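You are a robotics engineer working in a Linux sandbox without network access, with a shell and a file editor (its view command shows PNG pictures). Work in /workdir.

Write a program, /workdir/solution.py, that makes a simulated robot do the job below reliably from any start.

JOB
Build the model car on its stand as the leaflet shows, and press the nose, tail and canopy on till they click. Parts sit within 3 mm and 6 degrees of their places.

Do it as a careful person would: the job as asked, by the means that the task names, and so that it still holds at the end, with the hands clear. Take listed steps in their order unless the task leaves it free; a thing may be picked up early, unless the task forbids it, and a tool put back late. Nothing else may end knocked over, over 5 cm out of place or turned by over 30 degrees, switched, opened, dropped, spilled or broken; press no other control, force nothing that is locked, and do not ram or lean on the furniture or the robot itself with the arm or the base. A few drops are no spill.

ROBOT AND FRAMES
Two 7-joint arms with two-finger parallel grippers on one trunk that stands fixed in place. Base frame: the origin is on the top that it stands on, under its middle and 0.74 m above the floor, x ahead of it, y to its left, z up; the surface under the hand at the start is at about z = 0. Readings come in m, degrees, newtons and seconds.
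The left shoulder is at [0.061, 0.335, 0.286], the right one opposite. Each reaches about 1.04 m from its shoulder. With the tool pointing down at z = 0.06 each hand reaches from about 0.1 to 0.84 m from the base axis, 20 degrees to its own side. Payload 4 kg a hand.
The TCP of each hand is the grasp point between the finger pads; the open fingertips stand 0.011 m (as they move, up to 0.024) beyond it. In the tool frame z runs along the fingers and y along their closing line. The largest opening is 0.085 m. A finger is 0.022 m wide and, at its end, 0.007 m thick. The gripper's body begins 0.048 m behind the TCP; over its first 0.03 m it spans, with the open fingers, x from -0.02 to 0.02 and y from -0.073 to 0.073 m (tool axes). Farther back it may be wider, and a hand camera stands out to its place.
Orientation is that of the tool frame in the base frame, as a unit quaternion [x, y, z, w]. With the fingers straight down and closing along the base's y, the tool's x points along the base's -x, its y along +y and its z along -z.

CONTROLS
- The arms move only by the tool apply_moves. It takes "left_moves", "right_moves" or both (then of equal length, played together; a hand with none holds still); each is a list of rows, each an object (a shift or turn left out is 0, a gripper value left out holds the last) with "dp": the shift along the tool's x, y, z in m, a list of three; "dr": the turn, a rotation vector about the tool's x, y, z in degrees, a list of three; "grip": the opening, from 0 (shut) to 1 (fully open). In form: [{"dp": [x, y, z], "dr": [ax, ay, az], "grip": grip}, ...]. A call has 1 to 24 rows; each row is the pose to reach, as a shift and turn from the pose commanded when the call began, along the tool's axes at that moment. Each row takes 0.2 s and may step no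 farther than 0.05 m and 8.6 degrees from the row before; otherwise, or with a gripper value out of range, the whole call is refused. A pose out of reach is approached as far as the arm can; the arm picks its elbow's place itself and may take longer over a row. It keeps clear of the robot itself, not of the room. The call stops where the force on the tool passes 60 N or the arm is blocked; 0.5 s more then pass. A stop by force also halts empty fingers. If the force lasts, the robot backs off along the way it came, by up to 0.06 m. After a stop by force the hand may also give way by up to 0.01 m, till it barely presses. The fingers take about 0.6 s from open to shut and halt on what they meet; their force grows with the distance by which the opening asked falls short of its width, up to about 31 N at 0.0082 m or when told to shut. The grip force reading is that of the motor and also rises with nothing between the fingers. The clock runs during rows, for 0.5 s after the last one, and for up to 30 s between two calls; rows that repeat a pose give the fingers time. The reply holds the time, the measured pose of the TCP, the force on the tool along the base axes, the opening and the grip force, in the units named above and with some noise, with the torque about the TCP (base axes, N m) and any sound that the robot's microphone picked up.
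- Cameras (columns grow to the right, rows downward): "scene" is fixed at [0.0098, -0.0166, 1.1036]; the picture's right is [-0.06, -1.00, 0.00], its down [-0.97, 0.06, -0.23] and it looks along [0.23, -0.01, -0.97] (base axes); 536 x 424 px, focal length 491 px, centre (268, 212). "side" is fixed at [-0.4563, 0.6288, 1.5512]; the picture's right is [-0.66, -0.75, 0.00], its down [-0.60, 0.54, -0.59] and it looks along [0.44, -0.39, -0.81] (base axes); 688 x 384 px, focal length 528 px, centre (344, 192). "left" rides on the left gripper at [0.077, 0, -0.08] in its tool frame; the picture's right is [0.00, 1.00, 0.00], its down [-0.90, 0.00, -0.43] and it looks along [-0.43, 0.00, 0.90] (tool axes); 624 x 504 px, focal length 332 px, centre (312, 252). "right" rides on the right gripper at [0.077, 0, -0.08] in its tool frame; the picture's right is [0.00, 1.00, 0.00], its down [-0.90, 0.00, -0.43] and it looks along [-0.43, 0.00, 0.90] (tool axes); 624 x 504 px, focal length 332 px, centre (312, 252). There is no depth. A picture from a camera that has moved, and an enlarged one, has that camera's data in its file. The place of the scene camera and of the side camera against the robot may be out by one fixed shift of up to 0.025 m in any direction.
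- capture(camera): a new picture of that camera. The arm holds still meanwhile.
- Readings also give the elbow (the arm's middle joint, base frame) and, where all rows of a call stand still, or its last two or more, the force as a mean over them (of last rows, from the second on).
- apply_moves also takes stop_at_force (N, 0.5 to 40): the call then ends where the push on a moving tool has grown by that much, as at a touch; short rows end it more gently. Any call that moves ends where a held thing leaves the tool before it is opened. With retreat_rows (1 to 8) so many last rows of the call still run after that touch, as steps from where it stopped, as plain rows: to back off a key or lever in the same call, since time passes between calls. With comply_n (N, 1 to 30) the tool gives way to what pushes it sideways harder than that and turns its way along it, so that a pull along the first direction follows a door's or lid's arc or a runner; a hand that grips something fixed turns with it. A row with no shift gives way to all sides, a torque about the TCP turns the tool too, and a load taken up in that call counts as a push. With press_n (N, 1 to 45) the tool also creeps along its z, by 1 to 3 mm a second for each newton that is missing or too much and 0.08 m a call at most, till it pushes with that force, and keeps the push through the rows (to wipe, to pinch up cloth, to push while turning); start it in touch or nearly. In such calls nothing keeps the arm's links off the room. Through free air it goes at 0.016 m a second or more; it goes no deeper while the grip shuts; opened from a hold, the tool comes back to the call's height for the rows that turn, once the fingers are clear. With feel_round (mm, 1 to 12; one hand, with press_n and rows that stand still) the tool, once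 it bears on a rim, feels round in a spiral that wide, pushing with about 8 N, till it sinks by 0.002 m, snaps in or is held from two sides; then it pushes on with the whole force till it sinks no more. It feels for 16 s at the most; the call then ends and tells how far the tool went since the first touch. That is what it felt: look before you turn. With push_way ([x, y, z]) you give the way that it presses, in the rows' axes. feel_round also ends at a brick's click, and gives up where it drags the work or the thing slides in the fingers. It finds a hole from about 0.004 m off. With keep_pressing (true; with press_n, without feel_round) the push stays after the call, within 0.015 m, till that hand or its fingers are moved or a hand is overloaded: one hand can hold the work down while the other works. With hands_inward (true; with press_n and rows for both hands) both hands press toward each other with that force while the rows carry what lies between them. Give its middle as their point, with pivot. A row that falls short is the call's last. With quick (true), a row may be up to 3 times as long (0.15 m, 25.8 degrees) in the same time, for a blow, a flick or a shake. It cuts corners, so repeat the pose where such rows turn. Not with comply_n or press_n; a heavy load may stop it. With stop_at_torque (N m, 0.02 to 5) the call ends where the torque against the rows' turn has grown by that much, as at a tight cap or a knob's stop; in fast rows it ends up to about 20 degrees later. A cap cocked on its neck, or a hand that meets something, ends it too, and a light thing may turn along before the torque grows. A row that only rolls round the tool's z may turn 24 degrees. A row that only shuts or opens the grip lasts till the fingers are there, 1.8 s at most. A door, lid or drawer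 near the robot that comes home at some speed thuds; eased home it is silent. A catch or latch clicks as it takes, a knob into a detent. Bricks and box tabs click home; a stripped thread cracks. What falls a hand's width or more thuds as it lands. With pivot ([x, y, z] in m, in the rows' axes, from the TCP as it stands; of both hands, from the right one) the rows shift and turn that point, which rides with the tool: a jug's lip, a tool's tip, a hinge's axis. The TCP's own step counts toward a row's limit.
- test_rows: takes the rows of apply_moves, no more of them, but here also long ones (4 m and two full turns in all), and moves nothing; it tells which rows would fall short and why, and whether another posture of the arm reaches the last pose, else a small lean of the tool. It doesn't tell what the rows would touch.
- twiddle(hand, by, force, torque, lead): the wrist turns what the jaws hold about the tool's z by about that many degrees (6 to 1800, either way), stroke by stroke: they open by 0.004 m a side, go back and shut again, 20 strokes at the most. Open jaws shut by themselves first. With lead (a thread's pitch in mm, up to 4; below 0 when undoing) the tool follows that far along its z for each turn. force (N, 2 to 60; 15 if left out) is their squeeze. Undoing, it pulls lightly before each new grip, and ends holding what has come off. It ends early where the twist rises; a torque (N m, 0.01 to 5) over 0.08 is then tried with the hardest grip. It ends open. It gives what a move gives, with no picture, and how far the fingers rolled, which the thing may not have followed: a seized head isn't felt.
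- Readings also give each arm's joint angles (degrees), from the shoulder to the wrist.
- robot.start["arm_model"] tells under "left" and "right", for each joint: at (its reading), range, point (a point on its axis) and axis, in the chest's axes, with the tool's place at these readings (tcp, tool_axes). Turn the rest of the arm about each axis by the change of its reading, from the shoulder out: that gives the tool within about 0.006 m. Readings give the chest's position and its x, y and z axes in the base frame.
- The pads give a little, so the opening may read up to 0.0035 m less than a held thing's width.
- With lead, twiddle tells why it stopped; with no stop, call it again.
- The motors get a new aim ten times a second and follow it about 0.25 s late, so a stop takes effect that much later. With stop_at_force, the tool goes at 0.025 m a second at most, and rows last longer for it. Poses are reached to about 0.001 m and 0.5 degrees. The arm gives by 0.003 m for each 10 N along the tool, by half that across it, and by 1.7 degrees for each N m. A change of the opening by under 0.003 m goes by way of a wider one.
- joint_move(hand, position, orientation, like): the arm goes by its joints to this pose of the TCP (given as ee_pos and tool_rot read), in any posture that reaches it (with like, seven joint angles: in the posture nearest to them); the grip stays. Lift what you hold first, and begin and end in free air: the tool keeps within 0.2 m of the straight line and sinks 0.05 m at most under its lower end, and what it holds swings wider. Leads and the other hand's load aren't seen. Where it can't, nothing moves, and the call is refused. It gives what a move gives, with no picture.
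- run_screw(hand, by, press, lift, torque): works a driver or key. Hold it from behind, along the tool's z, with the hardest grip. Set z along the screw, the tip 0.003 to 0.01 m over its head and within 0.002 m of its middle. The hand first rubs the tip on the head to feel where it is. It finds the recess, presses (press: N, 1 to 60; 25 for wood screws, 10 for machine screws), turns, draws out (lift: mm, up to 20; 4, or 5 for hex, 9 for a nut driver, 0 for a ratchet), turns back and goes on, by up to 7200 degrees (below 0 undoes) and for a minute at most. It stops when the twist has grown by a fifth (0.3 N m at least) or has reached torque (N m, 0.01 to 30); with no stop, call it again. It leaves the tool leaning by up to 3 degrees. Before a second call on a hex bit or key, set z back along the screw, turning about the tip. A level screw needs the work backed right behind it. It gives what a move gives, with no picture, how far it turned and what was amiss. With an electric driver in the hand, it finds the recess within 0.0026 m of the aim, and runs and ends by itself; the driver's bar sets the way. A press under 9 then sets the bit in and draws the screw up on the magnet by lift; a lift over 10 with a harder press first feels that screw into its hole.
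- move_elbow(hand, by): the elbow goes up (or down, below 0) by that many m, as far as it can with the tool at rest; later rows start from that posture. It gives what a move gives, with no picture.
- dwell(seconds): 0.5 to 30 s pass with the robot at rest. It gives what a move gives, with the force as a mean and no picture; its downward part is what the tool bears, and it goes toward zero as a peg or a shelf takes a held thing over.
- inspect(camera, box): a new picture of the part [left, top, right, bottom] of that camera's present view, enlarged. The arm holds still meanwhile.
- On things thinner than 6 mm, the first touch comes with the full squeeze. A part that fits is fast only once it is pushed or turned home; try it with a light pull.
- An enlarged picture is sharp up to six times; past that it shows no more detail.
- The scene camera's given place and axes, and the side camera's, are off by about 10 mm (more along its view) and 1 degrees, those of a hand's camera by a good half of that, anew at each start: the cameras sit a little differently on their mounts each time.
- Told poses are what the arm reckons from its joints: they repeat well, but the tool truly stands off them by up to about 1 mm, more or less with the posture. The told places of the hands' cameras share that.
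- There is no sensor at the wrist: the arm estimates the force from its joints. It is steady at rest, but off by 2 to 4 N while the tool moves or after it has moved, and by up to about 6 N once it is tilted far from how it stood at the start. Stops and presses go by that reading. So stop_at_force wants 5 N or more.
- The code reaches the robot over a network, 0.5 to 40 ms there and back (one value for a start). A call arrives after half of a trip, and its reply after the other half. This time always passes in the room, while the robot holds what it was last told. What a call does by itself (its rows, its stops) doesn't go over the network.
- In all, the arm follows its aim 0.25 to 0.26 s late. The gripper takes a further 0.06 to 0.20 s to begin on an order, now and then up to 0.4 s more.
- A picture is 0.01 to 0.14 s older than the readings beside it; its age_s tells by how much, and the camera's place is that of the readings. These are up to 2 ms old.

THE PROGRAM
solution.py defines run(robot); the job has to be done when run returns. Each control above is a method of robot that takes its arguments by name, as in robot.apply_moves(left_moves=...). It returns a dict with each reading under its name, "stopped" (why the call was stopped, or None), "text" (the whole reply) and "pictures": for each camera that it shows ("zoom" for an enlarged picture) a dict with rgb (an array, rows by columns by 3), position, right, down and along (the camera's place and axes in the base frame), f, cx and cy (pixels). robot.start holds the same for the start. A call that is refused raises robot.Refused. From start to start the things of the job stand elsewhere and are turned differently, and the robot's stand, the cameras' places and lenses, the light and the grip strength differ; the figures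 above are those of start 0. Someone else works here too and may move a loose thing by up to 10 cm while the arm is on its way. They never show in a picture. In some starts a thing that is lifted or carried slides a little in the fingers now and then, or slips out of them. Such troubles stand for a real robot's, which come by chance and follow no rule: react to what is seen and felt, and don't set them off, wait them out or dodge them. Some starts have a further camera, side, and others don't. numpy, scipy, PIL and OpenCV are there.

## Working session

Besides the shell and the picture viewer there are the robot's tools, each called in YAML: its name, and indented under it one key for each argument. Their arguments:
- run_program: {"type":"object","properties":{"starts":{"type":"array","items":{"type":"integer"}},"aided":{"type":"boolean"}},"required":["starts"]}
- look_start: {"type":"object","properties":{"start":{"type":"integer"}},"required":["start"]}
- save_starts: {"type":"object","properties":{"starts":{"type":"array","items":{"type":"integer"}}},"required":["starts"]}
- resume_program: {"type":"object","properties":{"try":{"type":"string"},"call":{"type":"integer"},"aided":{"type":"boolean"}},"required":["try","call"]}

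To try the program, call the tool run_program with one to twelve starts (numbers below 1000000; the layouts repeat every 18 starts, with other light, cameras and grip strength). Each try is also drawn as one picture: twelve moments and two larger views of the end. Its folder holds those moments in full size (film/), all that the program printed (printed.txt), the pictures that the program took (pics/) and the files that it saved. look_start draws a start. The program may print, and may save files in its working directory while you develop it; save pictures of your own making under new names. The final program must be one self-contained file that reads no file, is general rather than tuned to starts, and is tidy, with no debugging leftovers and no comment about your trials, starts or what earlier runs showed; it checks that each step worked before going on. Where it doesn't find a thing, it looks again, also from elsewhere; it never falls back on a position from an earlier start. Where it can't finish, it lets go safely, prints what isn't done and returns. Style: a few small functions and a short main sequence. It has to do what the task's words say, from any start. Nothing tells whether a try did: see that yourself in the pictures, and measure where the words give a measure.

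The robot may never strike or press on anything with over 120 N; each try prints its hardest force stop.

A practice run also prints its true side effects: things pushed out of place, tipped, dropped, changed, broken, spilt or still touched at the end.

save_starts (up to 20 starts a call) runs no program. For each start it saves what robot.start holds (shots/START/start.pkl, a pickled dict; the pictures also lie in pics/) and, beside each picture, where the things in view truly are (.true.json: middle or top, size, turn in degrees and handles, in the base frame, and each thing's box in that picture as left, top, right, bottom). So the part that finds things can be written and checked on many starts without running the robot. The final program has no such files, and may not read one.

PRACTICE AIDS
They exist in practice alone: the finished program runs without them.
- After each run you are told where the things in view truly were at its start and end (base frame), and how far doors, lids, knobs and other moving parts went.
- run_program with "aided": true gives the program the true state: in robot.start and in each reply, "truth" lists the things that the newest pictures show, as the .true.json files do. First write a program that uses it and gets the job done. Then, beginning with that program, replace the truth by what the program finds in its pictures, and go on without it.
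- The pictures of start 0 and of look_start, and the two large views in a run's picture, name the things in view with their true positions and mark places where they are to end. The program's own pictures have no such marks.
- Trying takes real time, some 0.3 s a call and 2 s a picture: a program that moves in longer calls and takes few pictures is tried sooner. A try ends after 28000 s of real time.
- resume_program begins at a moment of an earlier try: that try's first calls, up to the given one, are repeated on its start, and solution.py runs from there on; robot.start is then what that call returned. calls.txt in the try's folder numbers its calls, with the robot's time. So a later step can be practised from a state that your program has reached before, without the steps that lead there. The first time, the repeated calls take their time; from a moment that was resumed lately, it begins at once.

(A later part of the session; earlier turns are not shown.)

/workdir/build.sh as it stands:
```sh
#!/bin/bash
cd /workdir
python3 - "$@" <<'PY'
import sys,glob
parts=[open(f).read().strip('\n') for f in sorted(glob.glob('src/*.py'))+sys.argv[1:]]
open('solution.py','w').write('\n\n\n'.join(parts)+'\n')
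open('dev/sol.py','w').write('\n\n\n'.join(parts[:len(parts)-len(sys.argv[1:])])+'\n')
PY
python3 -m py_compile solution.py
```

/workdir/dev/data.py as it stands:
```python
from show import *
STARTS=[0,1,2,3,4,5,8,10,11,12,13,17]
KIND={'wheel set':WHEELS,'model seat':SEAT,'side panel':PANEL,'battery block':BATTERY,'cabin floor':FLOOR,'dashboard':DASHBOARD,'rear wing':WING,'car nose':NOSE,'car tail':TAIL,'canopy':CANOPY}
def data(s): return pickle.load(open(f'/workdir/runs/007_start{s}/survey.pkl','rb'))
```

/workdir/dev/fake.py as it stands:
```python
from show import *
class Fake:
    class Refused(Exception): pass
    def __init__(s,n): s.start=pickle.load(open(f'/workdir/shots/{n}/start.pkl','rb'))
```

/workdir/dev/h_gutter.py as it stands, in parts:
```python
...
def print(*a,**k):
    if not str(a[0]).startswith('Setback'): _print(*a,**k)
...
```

View /workdir/runs/041_start136/film.png

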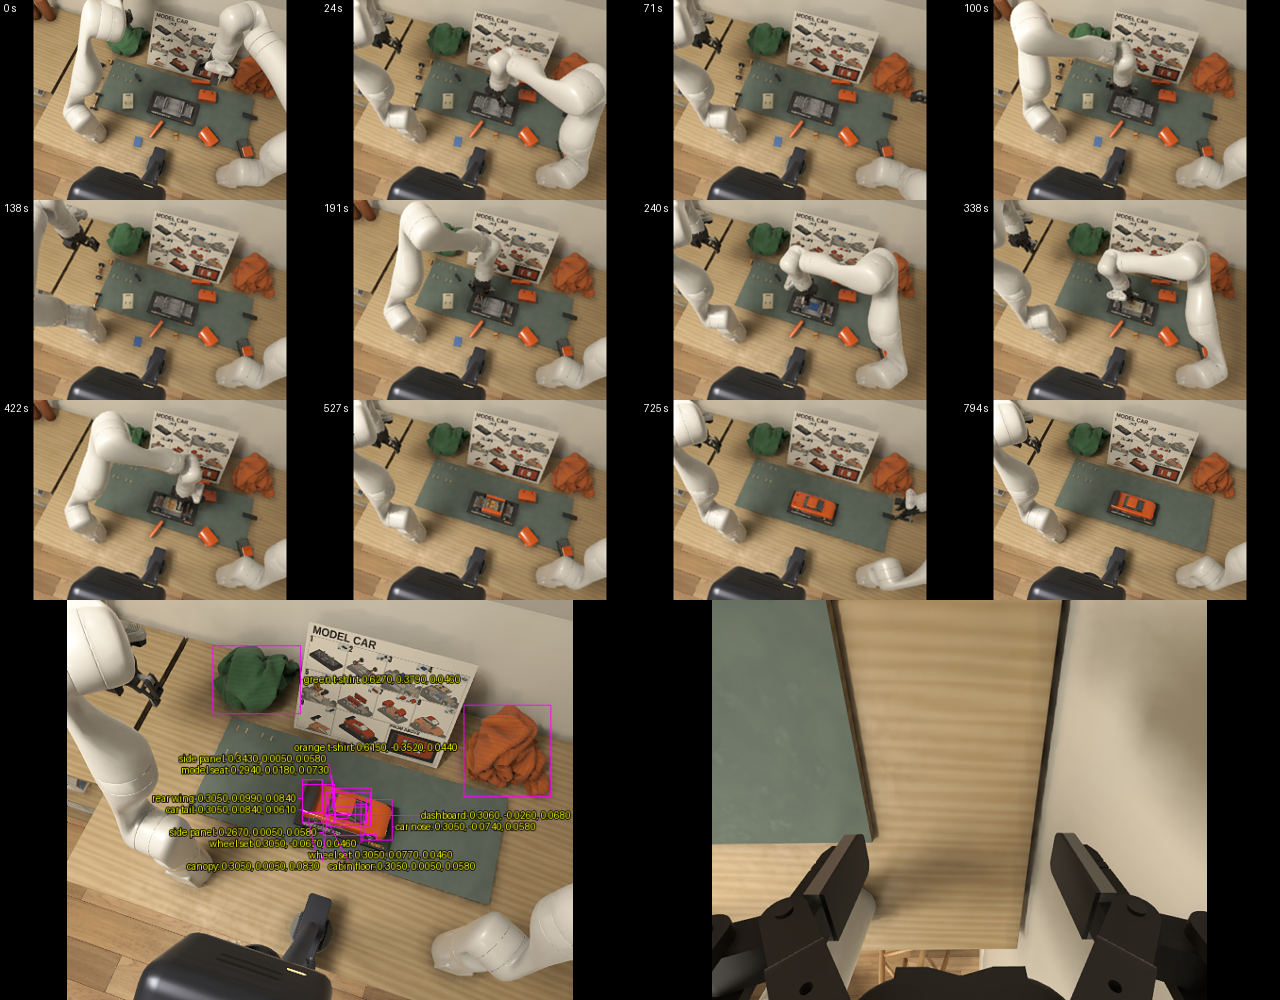

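```bash
cd /workdir && cat dev/h_log.py && ./build.sh dev/h_log.py && cat dev/g.sh && grep -n "move_elbow\|joint_move" runs/041_start136/calls.txt; cat runs/041_start136/printed.txt
```

```text
import pickle as _pk, time as _tm, os as _os
np.set_printoptions(precision=3, suppress=True, linewidth=170)
_N=[0]; _T0=_tm.time(); _OUT=open('log.txt','w',buffering=1); _os.makedirs('dbg',exist_ok=True)
def pack(view):
    return dict(told=view.told,pose=view.pose,f=view.f,middle=view.middle,png=cv2.imencode('.png',view.rgb)[1],board=view.board_colour,hands=[(b.pose,round(2000*b.shape.hulls[0].points[:,1].min())) for b in view.blockers])
def log(*a,view=None,bodies=(),others=()):
    tag=''
    if view is not None:
        _N[0]+=1; tag='[%03d]'%_N[0]
        _pk.dump(dict(view=pack(view),bodies=[(getattr(b.shape,'name','chassis' if b.shape is CHASSIS else len(b.shape.hulls)),b.pose) for b in bodies if b is not None],what=a[0]),open('dbg/%03d.pkl'%_N[0],'wb'))
    print('%5.0f'%(_tm.time()-_T0),tag,*[round(float(x),3) if isinstance(x,(float,np.floating)) else x for x in a],file=_OUT)
#!/bin/bash
# g.sh RUN FROM TO : log lines in that span of seconds
awk -v a=$2 -v b=$3 '$1>=a && $1<=b' /workdir/runs/$1/log.txt | grep -vE "${X:- elbow }" | sed -E 's/ +/ /g; s/(\.[0-9]{2})[0-9]+/\1/g; s/\[ /[/g; s/ \]/]/g' | sed -E "s/stopped in row [0-9]+ .(left|right) hand.: //; s/the force on the tool changed[^[]*/touch /; s/; the commanded[^[]*/ /" | cut -c1-${W:-130}
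347:347 658.4 s joint_move
388:388 730.0 s move_elbow
Setback: stopped in row 5 (right hand): the arm was blocked (upper arm on something outside); the commanded pose is now the measured one.
The car is built.
```

run_program:
  starts: [136,137]
  aided: true

```text
start 136: the program ran to its end; ended at 767 s after 437 calls; force stops 0; side effects: none; picture: runs/042_start136/film.png
truly, at the start (base frame, m): wheel set middle [0.388, 0.454, 0.018], turned 103.0 degrees; model seat middle [0.466, 0.431, 0.009], turned -172.0 degrees; side panel middle [0.169, 0.054, 0.025], turned 159.0 degrees; wheel set middle [0.212, 0.4, 0.024], turned 92.0 degrees; model seat middle [0.164, -0.051, 0.014], turned 27.0 degrees; side panel middle [0.488, -0.094, 0.03], turned -79.0 degrees; battery block middle [0.085, 0.122, 0.005], turned -172.0 degrees; cabin floor middle [0.269, 0.243, 0.02], turned 20.0 degrees; dashboard middle [0.415, 0.242, 0.022], turned -43.0 degrees; rear wing middle [0.384, -0.384, 0.016], turned 6.0 degrees; car nose middle [0.207, -0.201, 0.03], turned 144.0 degrees; car tail middle [0.422, -0.148, 0.033], turned -173.0 degrees; canopy middle [0.208, -0.394, 0.024], turned 30.0 degrees; green t-shirt middle [0.627, 0.379, 0.046], its own corners (two of the hem, then the upper outer ends) [[0.725, 0.336, 0.002], [0.693, 0.355, 0.002], [0.724, 0.419, 0.031], [0.723, 0.405, 0.004]], the middle of its top edge [0.568, 0.4, 0.079], 13% lying open; chassis stand middle [0.305, 0.005, 0.04], turned -90.0 degrees; coupe board middle [0.345, 0.005, 0.008], turned -90.0 degrees
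truly, at the end (base frame, m): wheel set middle [0.305, -0.066, 0.046], turned 90.0 degrees; model seat middle [0.316, 0.018, 0.073], turned -90.0 degrees; side panel middle [0.267, 0.005, 0.058], turned -90.0 degrees; wheel set middle [0.305, 0.077, 0.046], turned 90.0 degrees; model seat middle [0.293, 0.018, 0.073], turned -90.0 degrees; side panel middle [0.343, 0.005, 0.058], turned 90.0 degrees; battery block middle [0.305, 0.006, 0.045], turned -90.0 degrees; cabin floor middle [0.305, 0.005, 0.058], turned -90.0 degrees; dashboard middle [0.305, -0.025, 0.068], turned -89.0 degrees; rear wing middle [0.305, 0.099, 0.084], turned 90.0 degrees; car nose middle [0.305, -0.074, 0.058], turned -90.0 degrees; car tail middle [0.305, 0.084, 0.061], turned -90.0 degrees; canopy middle [0.305, 0.005, 0.083], turned -90.0 degrees; orange t-shirt middle [0.615, -0.352, 0.044], its own corners (two of the hem, then the upper outer ends) [[0.521, -0.36, 0.003], [0.625, -0.333, 0.002], [0.534, -0.481, 0.012], [0.546, -0.293, 0.001]], the middle of its top edge [0.725, -0.384, 0.004], 12% lying open; green t-shirt middle [0.627, 0.379, 0.046], its own corners (two of the hem, then the upper outer ends) [[0.725, 0.336, 0.002], [0.693, 0.355, 0.002], [0.724, 0.419, 0.031], [0.723, 0.405, 0.004]], the middle of its top edge [0.568, 0.4, 0.079], 13% lying open
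The car is built.

start 137: the program ran to its end; ended at 812 s after 435 calls; force stops 0; side effects: none; picture: runs/042_start137/film.png
truly, at the start (base frame, m): wheel set middle [0.452, 0.183, 0.03], turned 68.0 degrees; model seat middle [0.214, 0.433, 0.009], turned -172.0 degrees; side panel middle [0.219, 0.175, 0.03], turned -176.0 degrees; wheel set middle [0.44, 0.258, 0.03], turned 95.0 degrees; model seat middle [0.21, -0.025, 0.027], turned 148.0 degrees; side panel middle [0.432, -0.103, 0.03], turned -30.0 degrees; battery block middle [0.339, 0.317, 0.017], turned 117.0 degrees; cabin floor middle [0.38, 0.456, 0.008], turned 96.0 degrees; dashboard middle [0.201, 0.357, 0.022], turned -34.0 degrees; rear wing middle [0.464, -0.33, 0.021], turned -113.0 degrees; car nose middle [0.16, -0.177, 0.025], turned -49.0 degrees; car tail middle [0.344, -0.328, 0.033], turned 75.0 degrees; canopy middle [0.187, -0.345, 0.025], turned -80.0 degrees; car leaflet middle [0.62, 0.005, 0.133], turned -90.0 degrees; chassis stand middle [0.305, 0.005, 0.04], turned -90.0 degrees; coupe board middle [0.345, 0.005, 0.008], turned -90.0 degrees
truly, at the end (base frame, m): wheel set middle [0.305, -0.067, 0.046], turned 90.0 degrees; model seat middle [0.294, 0.019, 0.073], turned -90.0 degrees; side panel middle [0.267, 0.005, 0.058], turned -90.0 degrees; wheel set middle [0.305, 0.078, 0.046], turned 90.0 degrees; model seat middle [0.316, 0.019, 0.073], turned -90.0 degrees; side panel middle [0.343, 0.005, 0.058], turned 90.0 degrees; battery block middle [0.306, 0.005, 0.045], turned -90.0 degrees; cabin floor middle [0.305, 0.005, 0.058], turned -90.0 degrees; dashboard middle [0.305, -0.024, 0.068], turned -90.0 degrees; rear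 wing middle [0.464, -0.33, 0.021], turned -113.0 degrees; car nose middle [0.305, -0.074, 0.058], turned -90.0 degrees; car tail middle [0.305, 0.084, 0.061], turned -90.0 degrees; canopy middle [0.157, -0.348, 0.015], turned -88.0 degrees; green t-shirt middle [0.626, 0.379, 0.046], its own corners (two of the hem, then the upper outer ends) [[0.725, 0.337, 0.002], [0.693, 0.355, 0.002], [0.723, 0.419, 0.031], [0.722, 0.405, 0.004]], the middle of its top edge [0.568, 0.401, 0.079], 13% lying open; orange t-shirt middle [0.615, -0.352, 0.044], its own corners (two of the hem, then the upper outer ends) [[0.521, -0.36, 0.003], [0.626, -0.333, 0.002], [0.534, -0.481, 0.012], [0.546, -0.292, 0.001]], the middle of its top edge [0.725, -0.384, 0.004], 12% lying open
Setback: the canopy cannot be gripped where it lies.
Setback: the canopy cannot be gripped where it lies.
Setback: the canopy cannot be gripped where it lies.
Setback: the canopy cannot be gripped where it lies.
Setback: the canopy cannot be gripped where it lies.
Setback: the canopy cannot be gripped where it lies.
Setback: the canopy cannot be gripped where it lies.
Setback: the canopy cannot be gripped where it lies.
Setback: the canopy cannot be gripped where it lies.
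Setback: the canopy cannot be gripped where it lies.
Setback: the canopy cannot be gripped where it lies.
Setback: the canopy cannot be gripped where it lies.
Setback: the canopy cannot be gripped where it lies.
Setback: the canopy cannot be gripped where it lies.
Setback: the canopy cannot be gripped where it lies.
Setback: the canopy cannot be gripped where it lies.
Setback: the canopy cannot be gripped where it lies.
Setback: the canopy cannot be gripped where it lies.
Setback: the canopy cannot be gripped where it lies.
Setback: the canopy cannot be gripped where it lies.
Stopped: the canopy cannot be gripped where it lies. Not mounted: canopy, rear wing.
```

```bash
cd /workdir && cp dev/final_041.py solution.py; grep -n "canopy" runs/042_start137/log.txt | head -20 | cut -c1-200; grep -n "DRAG\|dragged" runs/042_start137/log.txt | cut -c1-200; cat dev/t_plan.py | head -80
```

```text
24:   57 [013] found canopy 0.742 [ 0.187 -0.345  0.024] [0.053 0.29  0.956]
229:  512  DRAG left canopy [ 0.187 -0.345  0.024] [0.087 0.05  0.   ] [-0.25  -0.433 -0.866]
234:  522  SETBACK the canopy cannot be gripped where it lies
238:  529 [131] found canopy 0.702 [ 0.177 -0.357  0.02 ] [-0.001  0.22   0.975]
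239:  530  DRAG left canopy [ 0.177 -0.357  0.02 ] [-0.03   0.052  0.   ] [-0.433 -0.25  -0.866]
244:  543  SETBACK the canopy cannot be gripped where it lies
248:  555 [133] found canopy 0.745 [ 0.165 -0.343  0.021] [0.026 0.187 0.982]
249:  555  DRAG left canopy [ 0.165 -0.343  0.021] [0.087 0.05  0.   ] [-0.25  -0.433 -0.866]
254:  572  SETBACK the canopy cannot be gripped where it lies
258:  581 [135] found canopy 0.818 [ 0.157 -0.348  0.015] [-0.  0.  1.]
259:  584  SETBACK the canopy cannot be gripped where it lies
262:  591 [137] found canopy 0.803 [ 0.157 -0.348  0.015] [-0.  0.  1.]
263:  594  SETBACK the canopy cannot be gripped where it lies
266:  601 [139] found canopy 0.817 [ 0.157 -0.348  0.015] [-0. -0.  1.]
267:  604  SETBACK the canopy cannot be gripped where it lies
270:  610 [141] found canopy 0.811 [ 0.157 -0.348  0.015] [-0. -0.  1.]
271:  613  SETBACK the canopy cannot be gripped where it lies
274:  618 [143] found canopy 0.799 [ 0.158 -0.348  0.015] [-0. -0.  1.]
275:  622  SETBACK the canopy cannot be gripped where it lies
278:  628 [145] found canopy 0.808 [ 0.158 -0.348  0.015] [-0. -0.  1.]
229:  512  DRAG left canopy [ 0.187 -0.345  0.024] [0.087 0.05  0.   ] [-0.25  -0.433 -0.866]
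233:  522    dragged [ 78.656  34.881 -22.417] [-0.1  0.2  0.3]
239:  530  DRAG left canopy [ 0.177 -0.357  0.02 ] [-0.03   0.052  0.   ] [-0.433 -0.25  -0.866]
243:  542    dragged [-34.141  48.989  -3.052] [-0.5 -1.   1.1]
249:  555  DRAG left canopy [ 0.165 -0.343  0.021] [0.087 0.05  0.   ] [-0.25  -0.433 -0.866]
253:  570    dragged [ 71.143  29.512 -19.235] [-7.7 -3.4 10.2]
from fake import *
from data import *
import time
def make(s):
    job=Job(Fake(s)); d=data(s); job.bench=Bench(d['views'][0]['car'])
    for r in pickle.load(open('/workdir/dev/close.pkl','rb')):
        if r[0]==s and job.bench.missing(KIND[r[1]['name']]) and all(norm(b.pose[:3,3]-r[3][:3,3])>.01 for b in job.bench.loose): job.bench.loose.append(Body(KIND[r[1]['name']],r[3]))
    return job
def tilt(g): return round(np.degrees(np.arccos(np.clip(-g.tool[2,2],-1,1))))
def play(job,step):
    B=job.bench; out=step.part.name[:5]+':'
    for k in range(5):
        picks=Picks(B,job.arms,[b for b in B.loose if b.shape is step.part])
        for nm,f in (('',lambda:picks.to_mount(step)),('UP',picks.to_stand_up),('HAND',picks.to_hand_over),('SHIFT',picks.to_shift),('SKEW',lambda:Picks(B,job.arms,list(picks.rooms),True).to_shift())):
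            plan=f()
            if plan: break
        else:
            b=list(picks.rooms)[0]; B.loose.remove(b); d=plan_drag(B,job.arms,b)
            if not d: return out+'NONE!!'
            B.loose.append(b.moved(pose(d[2]))); out+='DRAG '; continue
        arm,body,g,*sec=plan; out+=f'{nm}{arm.name[0]}{tilt(g)}/{g.cost:.0f}'
        B.loose.remove(body)
        if sec: arm=job.arms[arm.side>0]; g=sec[0]; out+=f'>{tilt(g)}/{g.cost:.0f}'
        arm.held=Body(step.part,inv(g.tool)); arm.held_width=g.width
        m=plan_mount(B,arm,step)
        if m: arm.held=None; return out+f' h{m[1]/MM:g}'
        b=plan_set_down(B,job.arms,arm); B.loose.append(b); arm.held=None; out+=f' down{b.pose[2,2]:.0f} '
    return out+'LOOP!!'
if __name__=='__main__':
  print({n:len(p.grasps) for n,p in KIND.items()})
  for s in map(int,sys.argv[1:]):
    job=make(s); t=time.time(); out=[]
    for step in LEAFLET:
        out.append(play(job,step)); job.bench.done+=1
    print(s,'%.0fs'%(time.time()-t),' | '.join(out),flush=True)
```

```bash
cd /workdir && grep -n "wide\|raised\|swing\|PLAN" runs/042_start136/log.txt | sed -E 's/ +/ /g' | cut -c1-170 | tail -40; sed -n 340,400p runs/041_start136/calls.txt | tr '\n' ';'; ls runs/041_start136/film
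```

```text
54: 119 PLAN wheel set left 1.968 0.012 [ 0. 0. -1.] 0 114.2
67: 147 PLAN wheel set left 3.347 0.012 [-0.483 0.259 -0.837] 0 145.8
80: 176 PLAN battery block right 4.129 0.036 [-0.258 0. -0.966] 0 72.2
94: 211 PLAN cabin floor right 2.02 0.054 [ 0.001 0. -1. ] 0 212.8
107: 246 PLAN seat left 3.548 0.007 [ 0.151 -0.866 -0.477] 0 182.0
117: 264 PLAN seat right 0.84 0.007 [ 0.301 0. -0.954] 0 250.4
136: 308 PLAN seat right 4.38 0.018 [-0.966 0. 0.258] 1 329.2
155: 352 PLAN dashboard left 0.789 0.048 [ 0.001 0. -1. ] 0 383.0
168: 378 PLAN side panel right 1.41 0.016 [ 0.001 0. -1. ] 0 365.9
182: 407 PLAN side panel right 3.18 0.016 [-0.258 0. -0.966] 0 456.1
200: 449 PLAN nose left 5.771 0.061 [-0.283 0.259 -0.923] 0 420.1
219: 489 PLAN tail right 0.893 0.058 [ 0. 0. -1.] 0 516.1
237: 525 PLAN canopy right 5.697 0.059 [-0.706 0. -0.708] 0 622.7
245: 534 swing [-14.229 38.564 0. 108.329 -32.18 71.338 -24.462] [ 21.2 37. 25.7 129.1 1.6 50.9 35.6]
247: 545 PLAN canopy right 1.637 0.059 [ 0.001 0. -1. ] 0 654.2
264: 591 PLAN rear wing right 1.298 0.024 [ 0. 0. -1.] 0 700.6
266: 591 swing [-25.388 19.581 0. 114.925 -15.705 53.907 131.742] [ 49.6 21.9 -6. 102. 2.8 56. -56.5]
340 645.3 s apply_moves;341 648.2 s apply_moves;342 649.8 s apply_moves;343 651.7 s apply_moves;344 651.7 s inspect;345 652.0 s inspect;346 654.7 s apply_moves;347 658.4 s joint_move;348 660.4 s apply_moves;349 660.4 s inspect;350 662.7 s apply_moves;351 664.2 s apply_moves;352 665.3 s apply_moves;353 667.9 s apply_moves;354 673.4 s apply_moves;355 675.1 s apply_moves;356 675.1 s inspect;357 677.9 s apply_moves;358 680.8 s apply_moves;359 682.6 s apply_moves;360 684.5 s apply_moves;361 684.5 s inspect;362 687.5 s apply_moves;363 687.5 s inspect;364 687.8 s inspect;365 690.4 s apply_moves;366 691.9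 s apply_moves;367 692.0 s inspect;368 692.2 s inspect;369 694.2 s apply_moves;370 695.8 s apply_moves;371 696.9 s apply_moves;372 699.4 s apply_moves;373 700.5 s apply_moves;374 700.5 s inspect;375 701.4 s inspect;376 705.6 s apply_moves;377 707.5 s apply_moves;378 710.2 s apply_moves;379 711.7 s apply_moves;380 713.8 s apply_moves;381 715.5 s apply_moves;382 715.6 s inspect;383 716.3 s inspect;384 721.8 s apply_moves;385 721.8 s inspect;386 724.9 s apply_moves;387 727.4 s apply_moves;388 730.0 s move_elbow;389 734.0 s apply_moves;390 734.0 s capture;391 734.0 s inspect;392 738.7 s apply_moves;393 738.7 s inspect;394 741.8 s apply_moves;395 744.5 s apply_moves;396 745.8 s apply_moves;397 747.8 s apply_moves;398 747.8 s inspect;399 753.2 s apply_moves;400 756.7 s apply_moves;00_0s.png
01_24s.png
02_71s.png
03_100s.png
04_138s.png
05_191s.png
06_240s.png
07_338s.png
08_422s.png
09_527s.png
10_725s.png
11_794s.png
```

```bash
cd /workdir && cat > solution.py <<'EOF'
def run(robot):
    s = robot.start
    for k in ('right_ee_pos','right_tool_rot','right_joint angles','right_elbow','right_force','stopped'):
        print(k, s.get(k))
EOF
```

```text
(no output)
```

resume_program:
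  try: "041_start136"
  call: 384
  aided: true

```text
start 136: the program ran to its end; ended at 722 s after 0 calls; force stops 0; side effects: none; picture: runs/043_start136/film.png
truly, at the start (base frame, m): wheel set middle [0.388, 0.454, 0.018], turned 103.0 degrees; model seat middle [0.466, 0.431, 0.009], turned -172.0 degrees; side panel middle [0.169, 0.054, 0.025], turned 159.0 degrees; wheel set middle [0.212, 0.4, 0.024], turned 92.0 degrees; model seat middle [0.164, -0.051, 0.014], turned 27.0 degrees; side panel middle [0.488, -0.094, 0.03], turned -79.0 degrees; battery block middle [0.085, 0.122, 0.005], turned -172.0 degrees; cabin floor middle [0.269, 0.243, 0.02], turned 20.0 degrees; dashboard middle [0.415, 0.242, 0.022], turned -43.0 degrees; rear wing middle [0.384, -0.384, 0.016], turned 6.0 degrees; car nose middle [0.207, -0.201, 0.03], turned 144.0 degrees; car tail middle [0.422, -0.148, 0.033], turned -173.0 degrees; canopy middle [0.208, -0.394, 0.024], turned 30.0 degrees; green t-shirt middle [0.627, 0.379, 0.046], its own corners (two of the hem, then the upper outer ends) [[0.725, 0.336, 0.002], [0.693, 0.355, 0.002], [0.724, 0.419, 0.031], [0.723, 0.405, 0.004]], the middle of its top edge [0.568, 0.4, 0.079], 13% lying open; chassis stand middle [0.305, 0.005, 0.04], turned -90.0 degrees; coupe board middle [0.345, 0.005, 0.008], turned -90.0 degrees
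truly, at the end (base frame, m): wheel set middle [0.305, -0.067, 0.046], turned 90.0 degrees; model seat middle [0.317, 0.018, 0.073], turned -90.0 degrees; side panel middle [0.267, 0.005, 0.058], turned -90.0 degrees; wheel set middle [0.305, 0.077, 0.046], turned 90.0 degrees; model seat middle [0.294, 0.018, 0.073], turned -90.0 degrees; side panel middle [0.343, 0.005, 0.058], turned 90.0 degrees; battery block middle [0.305, 0.005, 0.045], turned -90.0 degrees; cabin floor middle [0.305, 0.005, 0.058], turned -90.0 degrees; dashboard middle [0.306, -0.026, 0.068], turned -90.0 degrees; rear wing middle [0.384, -0.384, 0.016], turned 6.0 degrees; car nose middle [0.305, -0.074, 0.058], turned -90.0 degrees; car tail middle [0.305, 0.084, 0.061], turned -90.0 degrees; canopy middle [0.305, 0.005, 0.083], turned -90.0 degrees; orange t-shirt middle [0.615, -0.352, 0.044], its own corners (two of the hem, then the upper outer ends) [[0.521, -0.36, 0.003], [0.625, -0.333, 0.002], [0.534, -0.481, 0.012], [0.546, -0.293, 0.001]], the middle of its top edge [0.725, -0.384, 0.004], 12% lying open; green t-shirt middle [0.627, 0.379, 0.046], its own corners (two of the hem, then the upper outer ends) [[0.725, 0.336, 0.002], [0.693, 0.355, 0.002], [0.724, 0.419, 0.031], [0.723, 0.405, 0.004]], the middle of its top edge [0.568, 0.4, 0.079], 13% lying open; coupe board middle [0.345, 0.005, 0.008], turned -90.0 degrees
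right_ee_pos [0.3854, -0.3981, 0.1111]
right_tool_rot [0.667, 0.742, 0.038, -0.054]
right_joint angles [-57.4, 36.2, -56.5, 119.4, 32.0, 46.0, 78.2]
right_elbow [0.1851, -0.5398, 0.629]
right_force [-0.2, -1.1, -1.1]
stopped None
```

View /workdir/runs/042_start137/film.png

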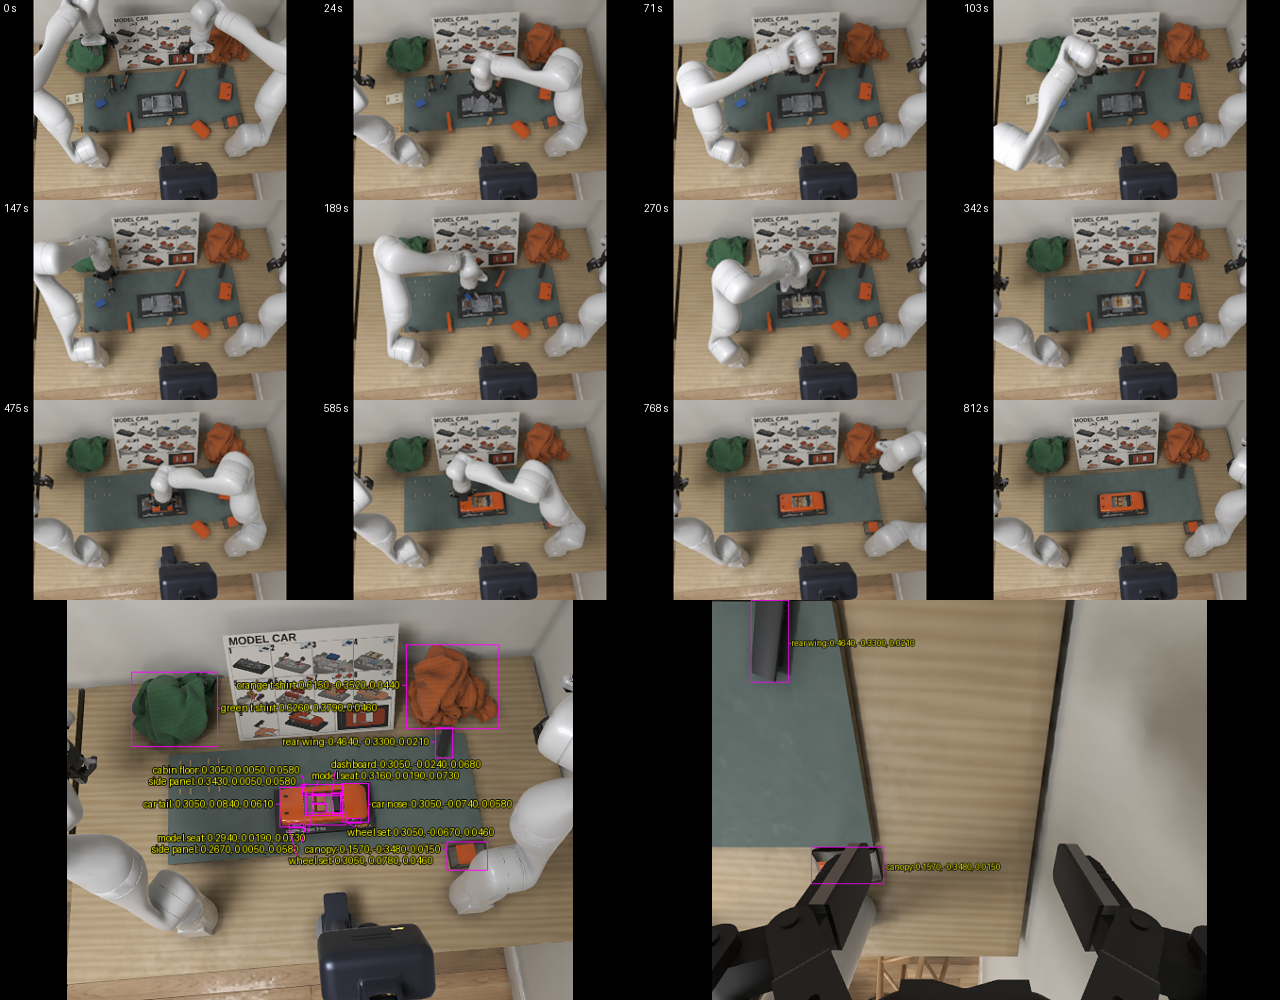

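```bash
cd /workdir && cp dev/final_041.py solution.py; for d in runs/*_start{11,29,65,83,101,119}; do echo $d; grep -h "PLAN canopy\|DRAG" $d/log.txt 2>/dev/null | sed -E 's/ +/ /g'; done; cat dev/fake.py; cat dev/t_gut.py | head -40; ls shots
```

```text
runs/007_start11
runs/015_start11
 761 PLAN canopy left 8.592 0.059 [ 0.68 -0.276 -0.679] 0 547.4
runs/016_start11
 709 PLAN canopy left 8.592 0.059 [ 0.68 -0.276 -0.679] 0 659.4
 744 PLAN canopy right 1.637 0.059 [ 0.001 0. -1. ] 0 721.6
runs/020_start11
 133 DRAG left cabin floor [0.379 0.456 0.008] [0. 0.03 0. ] [-0. -0. -1.]
 153 DRAG left canopy [ 0.187 -0.346 0.025] [0. 0.03 0. ] [-0.25 -0.433 -0.866]
 182 DRAG left nose [ 0.16 -0.178 0.025] [-0.052 0.03 0. ] [-0.433 -0.25 -0.866]
 212 DRAG right tail [ 0.344 -0.328 0.033] [0. 0.03 0. ] [ 0. -0. -1.]
 234 DRAG left battery block [0.339 0.317 0.017] [-0.026 0.015 0. ] [-0. 0. -1.]
 255 DRAG right rear wing [ 0.464 -0.329 0.021] [-0.026 -0.015 0. ] [ 0. -0. -1.]
 275 DRAG right dashboard [0.2 0.357 0.022] [-0.05 0.087 0. ] [-0.25 0.433 -0.866]
 296 DRAG left seat [ 0.21 -0.026 0.027] [-0.06 0. 0. ] [-0. 0. -1.]
 316 DRAG right side panel [ 0.431 -0.104 0.03 ] [-0. -0.03 0. ] [ 0. -0. -1.]
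 338 DRAG left wheel set [0.451 0.183 0.029] [-0.06 0. 0. ] [-0. 0. -1.]
runs/019_start29
 992 PLAN canopy left 8.592 0.059 [ 0.68 -0.276 -0.679] 0 547.1
 1030 PLAN canopy right 1.637 0.059 [ 0.001 0. -1. ] 0 609.9
runs/021_start65
 986 PLAN canopy left 8.592 0.059 [ 0.68 -0.276 -0.679] 0 547.6
 1024 PLAN canopy right 1.637 0.059 [ 0.001 0. -1. ] 0 611.5
runs/027_start83
 1216 DRAG left canopy [ 0.188 -0.345 0.024] [0. 0.03 0. ] [-0.25 -0.433 -0.866]
 1249 DRAG left canopy [ 0.182 -0.328 0.023] [-0.03 0.052 0. ] [-0.433 -0.25 -0.866]
 1273 PLAN canopy left 26.447 0.059 [ 0.501 0. -0.866] 0 755.9
runs/028_start101
 1296 PLAN canopy left 8.592 0.059 [ 0.68 -0.276 -0.679] 0 832.3
 1318 PLAN canopy right 1.637 0.059 [ 0.001 0. -1. ] 0 894.9
runs/036_start119
from show import *
class Fake:
    class Refused(Exception): pass
    def __init__(s,n): s.start=pickle.load(open(f'/workdir/shots/{n}/start.pkl','rb'))
from t_plan import *
job=make(0); B=job.bench; B.done=8; B.car=B.board=pose((0.305,0.005,0))@turn(Z,-90)
v,(b,),_=load('039_start6',114); B.loose=[b]
t=time.time(); print(b.centre,B.gap(b.cloud),b.corners[:,0].max()); 
B.loose=[]; d=plan_drag(B,job.arms,b); print(d and (d[0].name,d[1],d[2]),time.time()-t)
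B.loose=[b]; print(play(job,LEAFLET[8]),time.time()-t)
0
1
10
11
12
13
14
15
16
17
19
2
3
4
5
6
7
8
9
```

```bash
cd /workdir && cat src/2_models.py
```

```text
# ---------------------------------------------------------------- the kit and the hand, in mm

def box(xs, ys, zs):
    """A box's corners; a single number stands for that much to either side."""
    return np.array(list(product(*[(-s, s) if np.isscalar(s) else s for s in (xs, ys, zs)])), float)


def block(x, y, half_x, half_y, bottom, top, bevel=1.6):
    """A box with bevelled upper edges."""
    return np.vstack([box(half_x, half_y, (bottom, top - bevel)),
                      box(half_x - bevel, half_y - bevel, (top,))]) + (x, y, 0)


def socket(x, y, half_x, half_y):
    """The mouth of a hole in a part's underside, as a thin plate."""
    return box(half_x, half_y, (-0.1, 1)) + (x, y, 0)


def both_sides(points):
    return np.vstack([points, np.multiply(points, (1, -1, 1))])


def lathe(profile, facets=24):
    """A round piece about the y axis, from pairs of y and radius."""
    angles = np.arange(facets) * 2 * np.pi / facets
    return np.array([(r * np.cos(a), y, r * np.sin(a)) for y, r in profile for a in angles])


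def compass(count):
    """So many level directions, all round."""
    return lathe([(0, 1)], count)[:, [0, 2, 1]]


def rod(start, end, radius):
    ring = Rotation.align_vectors([np.subtract(end, start)], [Y])[0].apply(lathe([(0, radius)], 8))
    return np.vstack([ring + start, ring + end])


def flank(x, side, top):
    """One side of the bodywork's cross-section."""
    return [(x, side - 2, 0), (x, side, 6), (x, side, top - 5.8), (x, side - 0.9, top - 3),
            (x, side - 3.4, top - 0.7), (x, side - 7, top)]


def shell(sections):
    """The nose or tail from its cross-sections, and its wheel arch."""
    xs, sides, _ = zip(*sections)
    rim = [(22 + 19.5 * np.cos(a), 6.5 + 19.5 * np.sin(a), 0.15) for a in np.linspace(0, np.pi, 13)]
    arch = [(x, np.interp(x, xs, sides) + out, z) for x, z, out in rim + [(2.5, 0, -1.85), (41.5, 0, -1.85)]]
    return [both_sides([point for section in sections for point in flank(*section)]), both_sides(arch)]


def chassis_pieces():
    pieces = [box(100, 31, (34, 40)), block(36.1, 0, 3, 8, 50, 56.7), block(-36.1, 0, 3, 4, 50, 56.7)]
    prong = [(9, 40), (9, 54), (5.85, 54), (3.35, 51.4), (3.35, 40)]
    for s in SIDES:
        half = [box(50, (31, 44), (34, 40)), box((43.75, 49.3), 29, (40, 67.4)), block(94.1, 0, 4, 13, 40, 53),
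                box((31.1, 41), 20, (40, 50)), box((26.1, 27.6), 21.5, (40, 44)), box(26.1, (20, 21.5), (40, 44))]
        for t in SIDES:
            half.append(block(30, 37.5 * t, 6, 2.5, 40, 50))
            half += [np.array([(72 + u * x, t * y, z) for x, z in prong for y in (23, 31)]) for u in SIDES]
        pieces += [piece * (s, s, 1) for piece in half]
    return pieces


@dataclass(eq=False)
class Grasp:
    """The tool's pose in a part's frame, the width between the fingers, and a cost for how weakly it holds."""
    tool: np.ndarray
    width: float
    cost: float = 0


class Part(Shape):
    """A kind of loose part, upright and facing along x. All its pieces have the colour, or only the first so many.

    A hold is (point between the pads, closing line, width, how far the fingertips may pass that point),
    with an added cost if it is only a last resort. The twins are the turns after which the part looks the same.
    """

    def __init__(self, name, colour, pieces, holds, crease=24, reversible=False, coloured=None):
        super().__init__(pieces, crease)
        self.core, self.coloured = Shape(pieces[:1]), Shape(pieces[:coloured])
        self.name, self.colour, self.holds, self.reversible = name, colour, holds, reversible
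        self.twins = [np.eye(4)] + [turn(Z, 180)] * reversible

    def touched(self, tool, width, side):
        """The points of the surface that the pad on this side meets as it shuts to that width."""
        x, y, z = apply(inv(tool), self.cloud).T
        depth = fingertip(width) - z
        return self.cloud[(abs(x) < 11 * MM) & (depth > 0.9 * MM) & (depth < 37 * MM) & (side * y > width / 2 - 0.8 * MM)]

    @cached_property
    def grasps(self):
        """The holds, come at from all round their closing lines; wide contact near the part's middle costs least."""
        grasps = []
        for hold, tilt, short in product(self.holds, range(-180, 180, 15), (0, 1.5, 3, 5, 7, 9)):
            point, closing, width, reach = np.multiply(hold[0], MM), unit(np.array(hold[1])), hold[2] * MM, hold[3]
            along = apply(turn(closing, tilt), frame((0, 0, 0), closing, 0.001 * X - Z)[:3, 0])
            tool = frame(point + along * ((reach - short) * MM - fingertip(width)), along, np.cross(closing, along))
            touched = min((self.touched(tool, width, side) for side in SIDES), key=len)
            if len(touched) >= 5 and hand_at(tool, width + 3 * MM).clearance(self.cloud) > 0.5 * MM:
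                lever = norm(np.cross(touched.mean(0) - self.centre, closing))
                cost = 1.5 * (hold is not self.holds[0]) + sum(hold[4:]) + 0.4 * short + (20 + 2 * lever / MM) / len(touched)
                grasps += [Grasp(tool @ turn(Z, roll), width, cost) for roll in (0, 180)]
        return grasps

    @cached_property
    def skewed_grasps(self):
        """The firmer grasps, leaned or rolled as far as the part still fits between the open fingers."""
        grasps = [Grasp(grasp.tool @ turn(axis, side * angle, (fingertip(grasp.width) - 3 * MM) * Z),
                        grasp.width, grasp.cost + angle / 8)
                  for grasp in self.grasps if grasp.cost < 7
                  for axis, angle in ((X, 8), (X, 16), (X, 24), (Z, 10)) for side in SIDES]
        return [grasp for grasp in grasps if hand_at(grasp.tool, grasp.width + SPREAD).clearance(self.cloud) > MM
                and min(len(self.touched(grasp.tool, grasp.width - 6 * MM, side)) for side in SIDES) >= 5]


BOARD = Shape([box(400, (-110, 190), (0, 12))])
CHOCKS = Shape([box(3, 9, (12, 17)) + (x, y, 0) for x in (-368, -341, -293, -266) for y in (80, 160)])
STAND = Shape([box(125, 62, (12, 28))])
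CHASSIS = Shape(chassis_pieces())
WHEELS = Part('wheel set', 'amber',
              [lathe([(-16, 5), (-15, 6), (15, 6), (16, 5)], 16), lathe([(-34, 3), (34, 3)], 16)]
              + [lathe([(34 * s, 16), (35.5 * s, 17.5), (44 * s, 17.5), (45.5 * s, 16)], 32) for s in SIDES],
              [((0, 0, 0), turn(Y, roll)[:3, 0], 12, 5) for roll in (0, 30, -30)]
              + [((0, 39.75 * s, 13), Y, 11.5, 3, 10) for s in SIDES], crease=50, reversible=True, coloured=1)
WHEELS.rests, WHEELS.twins = [Z], [twin @ turn(Y, roll) for twin in WHEELS.twins for roll in (0, 30, -30)]
BATTERY = Part('battery block', 'blue',
               [np.vstack([block(0, 0, 24, 18, 0.6, 10, 0.5), box(23.4, 17.4, (0,))])]
               + [box(0.45, 16.3, (9, 10.2)) + (x, 0, 0) for x in (-12, 0, 12)],
               [((x, 0, 5), Y, 36, 2) for x in (0, 17, -17)] + [((0, 0, 5), X, 48, 2)], reversible=True)
FLOOR = Part('cabin floor', 'beige',
             [np.vstack([box(43, 27, (1.3, 8)), box(41.7, 25.7, (0,))]), block(32, 0, 3, 12, 8, 15.3)]
             + [block(-12, 11.5 * s, 6, 4, 8, 14.3) for s in SIDES]
             + [socket(36, 0, 3.25, 8.25), socket(-36, 0, 3.25, 4.25)],
             [((x, 0, 5), Y, 54, 3.5) for x in (0, 30, -30)] + [((-12, 0, 11), Y, 31, 2)])
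SEAT = Part('seat', 'amber',
            [block(0, 0, 14, 9, 0, 9.5, 1.5), socket(-1, 0, 6.35, 4.35),
             both_sides([(-13.9, 9, 8.5), (-5.8, 9, 8.5), (-18, 9, 24), (-11.5, 9, 24), (-19, 5, 30), (-14, 5, 30)])],
            [((-13, 0, 19), (0.95, 0, 0.3), 7, 6), ((-5, 0, 10), Y, 18, 7), ((8, 0, 5), Y, 18, 2.5)])
SEAT.rests = [up for up in SEAT.rests if not 0.1 < abs(up[1]) < 0.9]
DASHBOARD = Part('dashboard', 'dark',
                 [block(0, 0, 7, 24, 0, 15, 2), socket(0, 0, 3.25, 12.25), box((-10.5, -7), (6, 17.2), (12.3, 13.7)),
                  lathe([(-0.7, 6.6), (0, 7), (0.7, 6.6)], 12)[:, [1, 0, 2]] + (-10.8, 11.6, 13)],
                 [((-2, 0, 8), Y, 48, 5), ((0, -10, 8), X, 14, 5), ((0, -19, 6), X, 14, 3)])
PANEL = Part('side panel', 'orange',
             [[point for x in (-49.5, 49.5) for point in flank(x, 8, 35) + [(x, -8, 0), (x, -8, 35)]],
              box(6, (7, 8.3), (23.4, 25.6))] + [socket(30 * s, -0.5, 6.25, 2.75) for s in SIDES],
             [((x, 0, z), Y, 16, 5) for x, z in ((0, 27), (12, 27), (-12, 27), (12, 6), (-12, 6), (30, 8), (-30, 8))]
             + [((x, -1, 17.5), Z, 35, 5) for x in (0, 16, -16, 30, -30)], crease=50)
PANEL.rests = [Z, -Z, Y, -Y]
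NOSE = Part('nose', 'orange', shell([(0, 46, 35), (22, 46, 33.7), (40, 45, 29.6), (52, 41.5, 24), (58, 35, 17.2)]),
            [((29, 0, 26.1), (58, 0, -17.8), 60.7, 7)] + [((29, y, 10), X, 58, 3) for y in (0, 22, -22)]
            + [((12, y, 17.5), Z, 35, 6) for y in (28, -28)], crease=50)
TAIL = Part('tail', 'orange',
            [piece * (-1, 1, 1) for piece in shell([(0, 46, 35), (40, 46, 35), (54, 43, 34), (58, 38, 31)])]
            + [block(-43, 22 * s, 5, 2, 34.8, 41.4, 1.2) for s in SIDES],
            [((-29, y, z), X, 58, 5) for y, z in ((0, 27), (24, 10), (-24, 10))]
            + [((-20, y, 17.5), Z, 35, 10) for y in (37, -37)], crease=50)
CANOPY = Part('canopy', 'orange',
              [block(-9, 0, 23, 24.5, 27.4, 30, 2.5), np.vstack([box(49.4, 29.4, (1.4, 9.5)), box(47.9, 27.9, (0,))])]
              + [rod((x, 28.4 * s, 9.4), (top, 23.5 * s, 27.5), 1.2)
                 for x, top in ((48.5, 13), (-48.5, -31)) for s in SIDES],
              [((x, 0, 7), Y, 58.8, 2.5) for x in (-3, 34, -34)] + [((-9, 22 * s, 15), Z, 30, 10) for s in SIDES],
              crease=50, coloured=1)
WING = Part('rear wing', 'dark',
            [np.vstack([box(12, 42, (13.5, 16.5)), box(9, 42, (18,))])]
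            + [box(8.5, (17.2 * s, 26.8 * s), (0, 13.5)) for s in SIDES]
            + [socket(0, 22 * s, 5.25, 2.25) for s in SIDES],
            [((0, 0, 15), X, 24, 6), ((0, 0, 4), Y, 53.6, 5)] + [((0, 22 * s, 5), X, 17, 5) for s in SIDES]
            + [((0, 25 * s, 9), Z, 18, 4) for s in SIDES], crease=50, reversible=True)


@dataclass(eq=False)
class Step:
    """A part's place in the car's frame, the height over it from which it is guided, and a point to press it at."""
    part: Part
    position: tuple
    guided: float
    top: tuple
    yaw: float = 0
    clicks: bool = False

    @property
    def place(self):
        return pose(np.multiply(self.position, MM)) @ turn(Z, self.yaw)


LEAFLET = [Step(WHEELS, (72, 0, 46.5), 9, (-3, 0, 6)), Step(WHEELS, (-72, 0, 46.5), 9, (3, 0, 6)),
           Step(BATTERY, (0, 0, 40), 3.5, (0, 0, 10)),
           Step(FLOOR, (0, 0, 50), 4.5, (10, 0, 8)),
           Step(SEAT, (-11, 11.5, 58), 4.5, (10, 0, 9.5)), Step(SEAT, (-11, -11.5, 58), 4.5, (10, 0, 9.5)),
           Step(DASHBOARD, (32, 0, 58), 5, (0, -6, 15)),
           Step(PANEL, (0, 38, 40), 8, (0, 0, 35)), Step(PANEL, (0, -38, 40), 8, (0, 0, 35), yaw=180),
           Step(NOSE, (50, 0, 40), 10, (33, 0, 33), clicks=True), Step(TAIL, (-50, 0, 40), 10, (-35, 0, 35), clicks=True),
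           Step(CANOPY, (0, 0, 67.4), 6, (-3, 0, 30), clicks=True),
           Step(WING, (-93, 0, 75), 4.5, (0, 0, 18))]
TRUNK_AND_POSTS = Shape([box((-150, 65), 50, (0, 125))] + [rod((61, 335 * s, 0), (61, 335 * s, 200), 47) for s in SIDES])
WRIST_AND_CAMERA = Shape([box((-53, 45), 45, (-310, -84)), box((40, 98), 16, (-125, -80)), box((40, 80), 45, (-162, -140))])


@cache
def assembly(count):
    """The stand and the chassis with so many of the leaflet's parts on them."""
    mounted = [apply(step.place, hull.points) / MM for step in LEAFLET[:count] for hull in step.part.hulls]
    return Shape([STAND.corners / MM, *chassis_pieces(), *mounted], crease=40)


def fingertip(opening):
    """How far the fingertips stand beyond the TCP (m): they swing forward as they shut."""
    return np.sqrt(0.0568 ** 2 - (opening / 2 - 0.0054) ** 2) - 0.032


@cache
def hand_shape(opening):
    """The gripper in the tool's frame, at an opening in whole mm."""
    tip, pad = fingertip(opening * MM) / MM, opening / 2
    finger = [box(11, (pad, pad + 7.5), (tip - 38, tip)), box(8, (pad + 7, pad + 13), (tip - 42, tip - 6.5)),
              np.vstack([box(15, (pad, pad + 28), (tip - 38,)), box(20, (pad, 62 + pad / 4), (tip - 80, tip - 104)),
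                         box(20, (pad, pad + 32), (tip - 48,))])]
    return Shape([piece * (1, s, 1) for piece in finger for s in SIDES] + [box(20, 42, (-100, -48))])


def hand_at(tool, opening):
    return Body(hand_shape(round(opening / MM)), tool)
```

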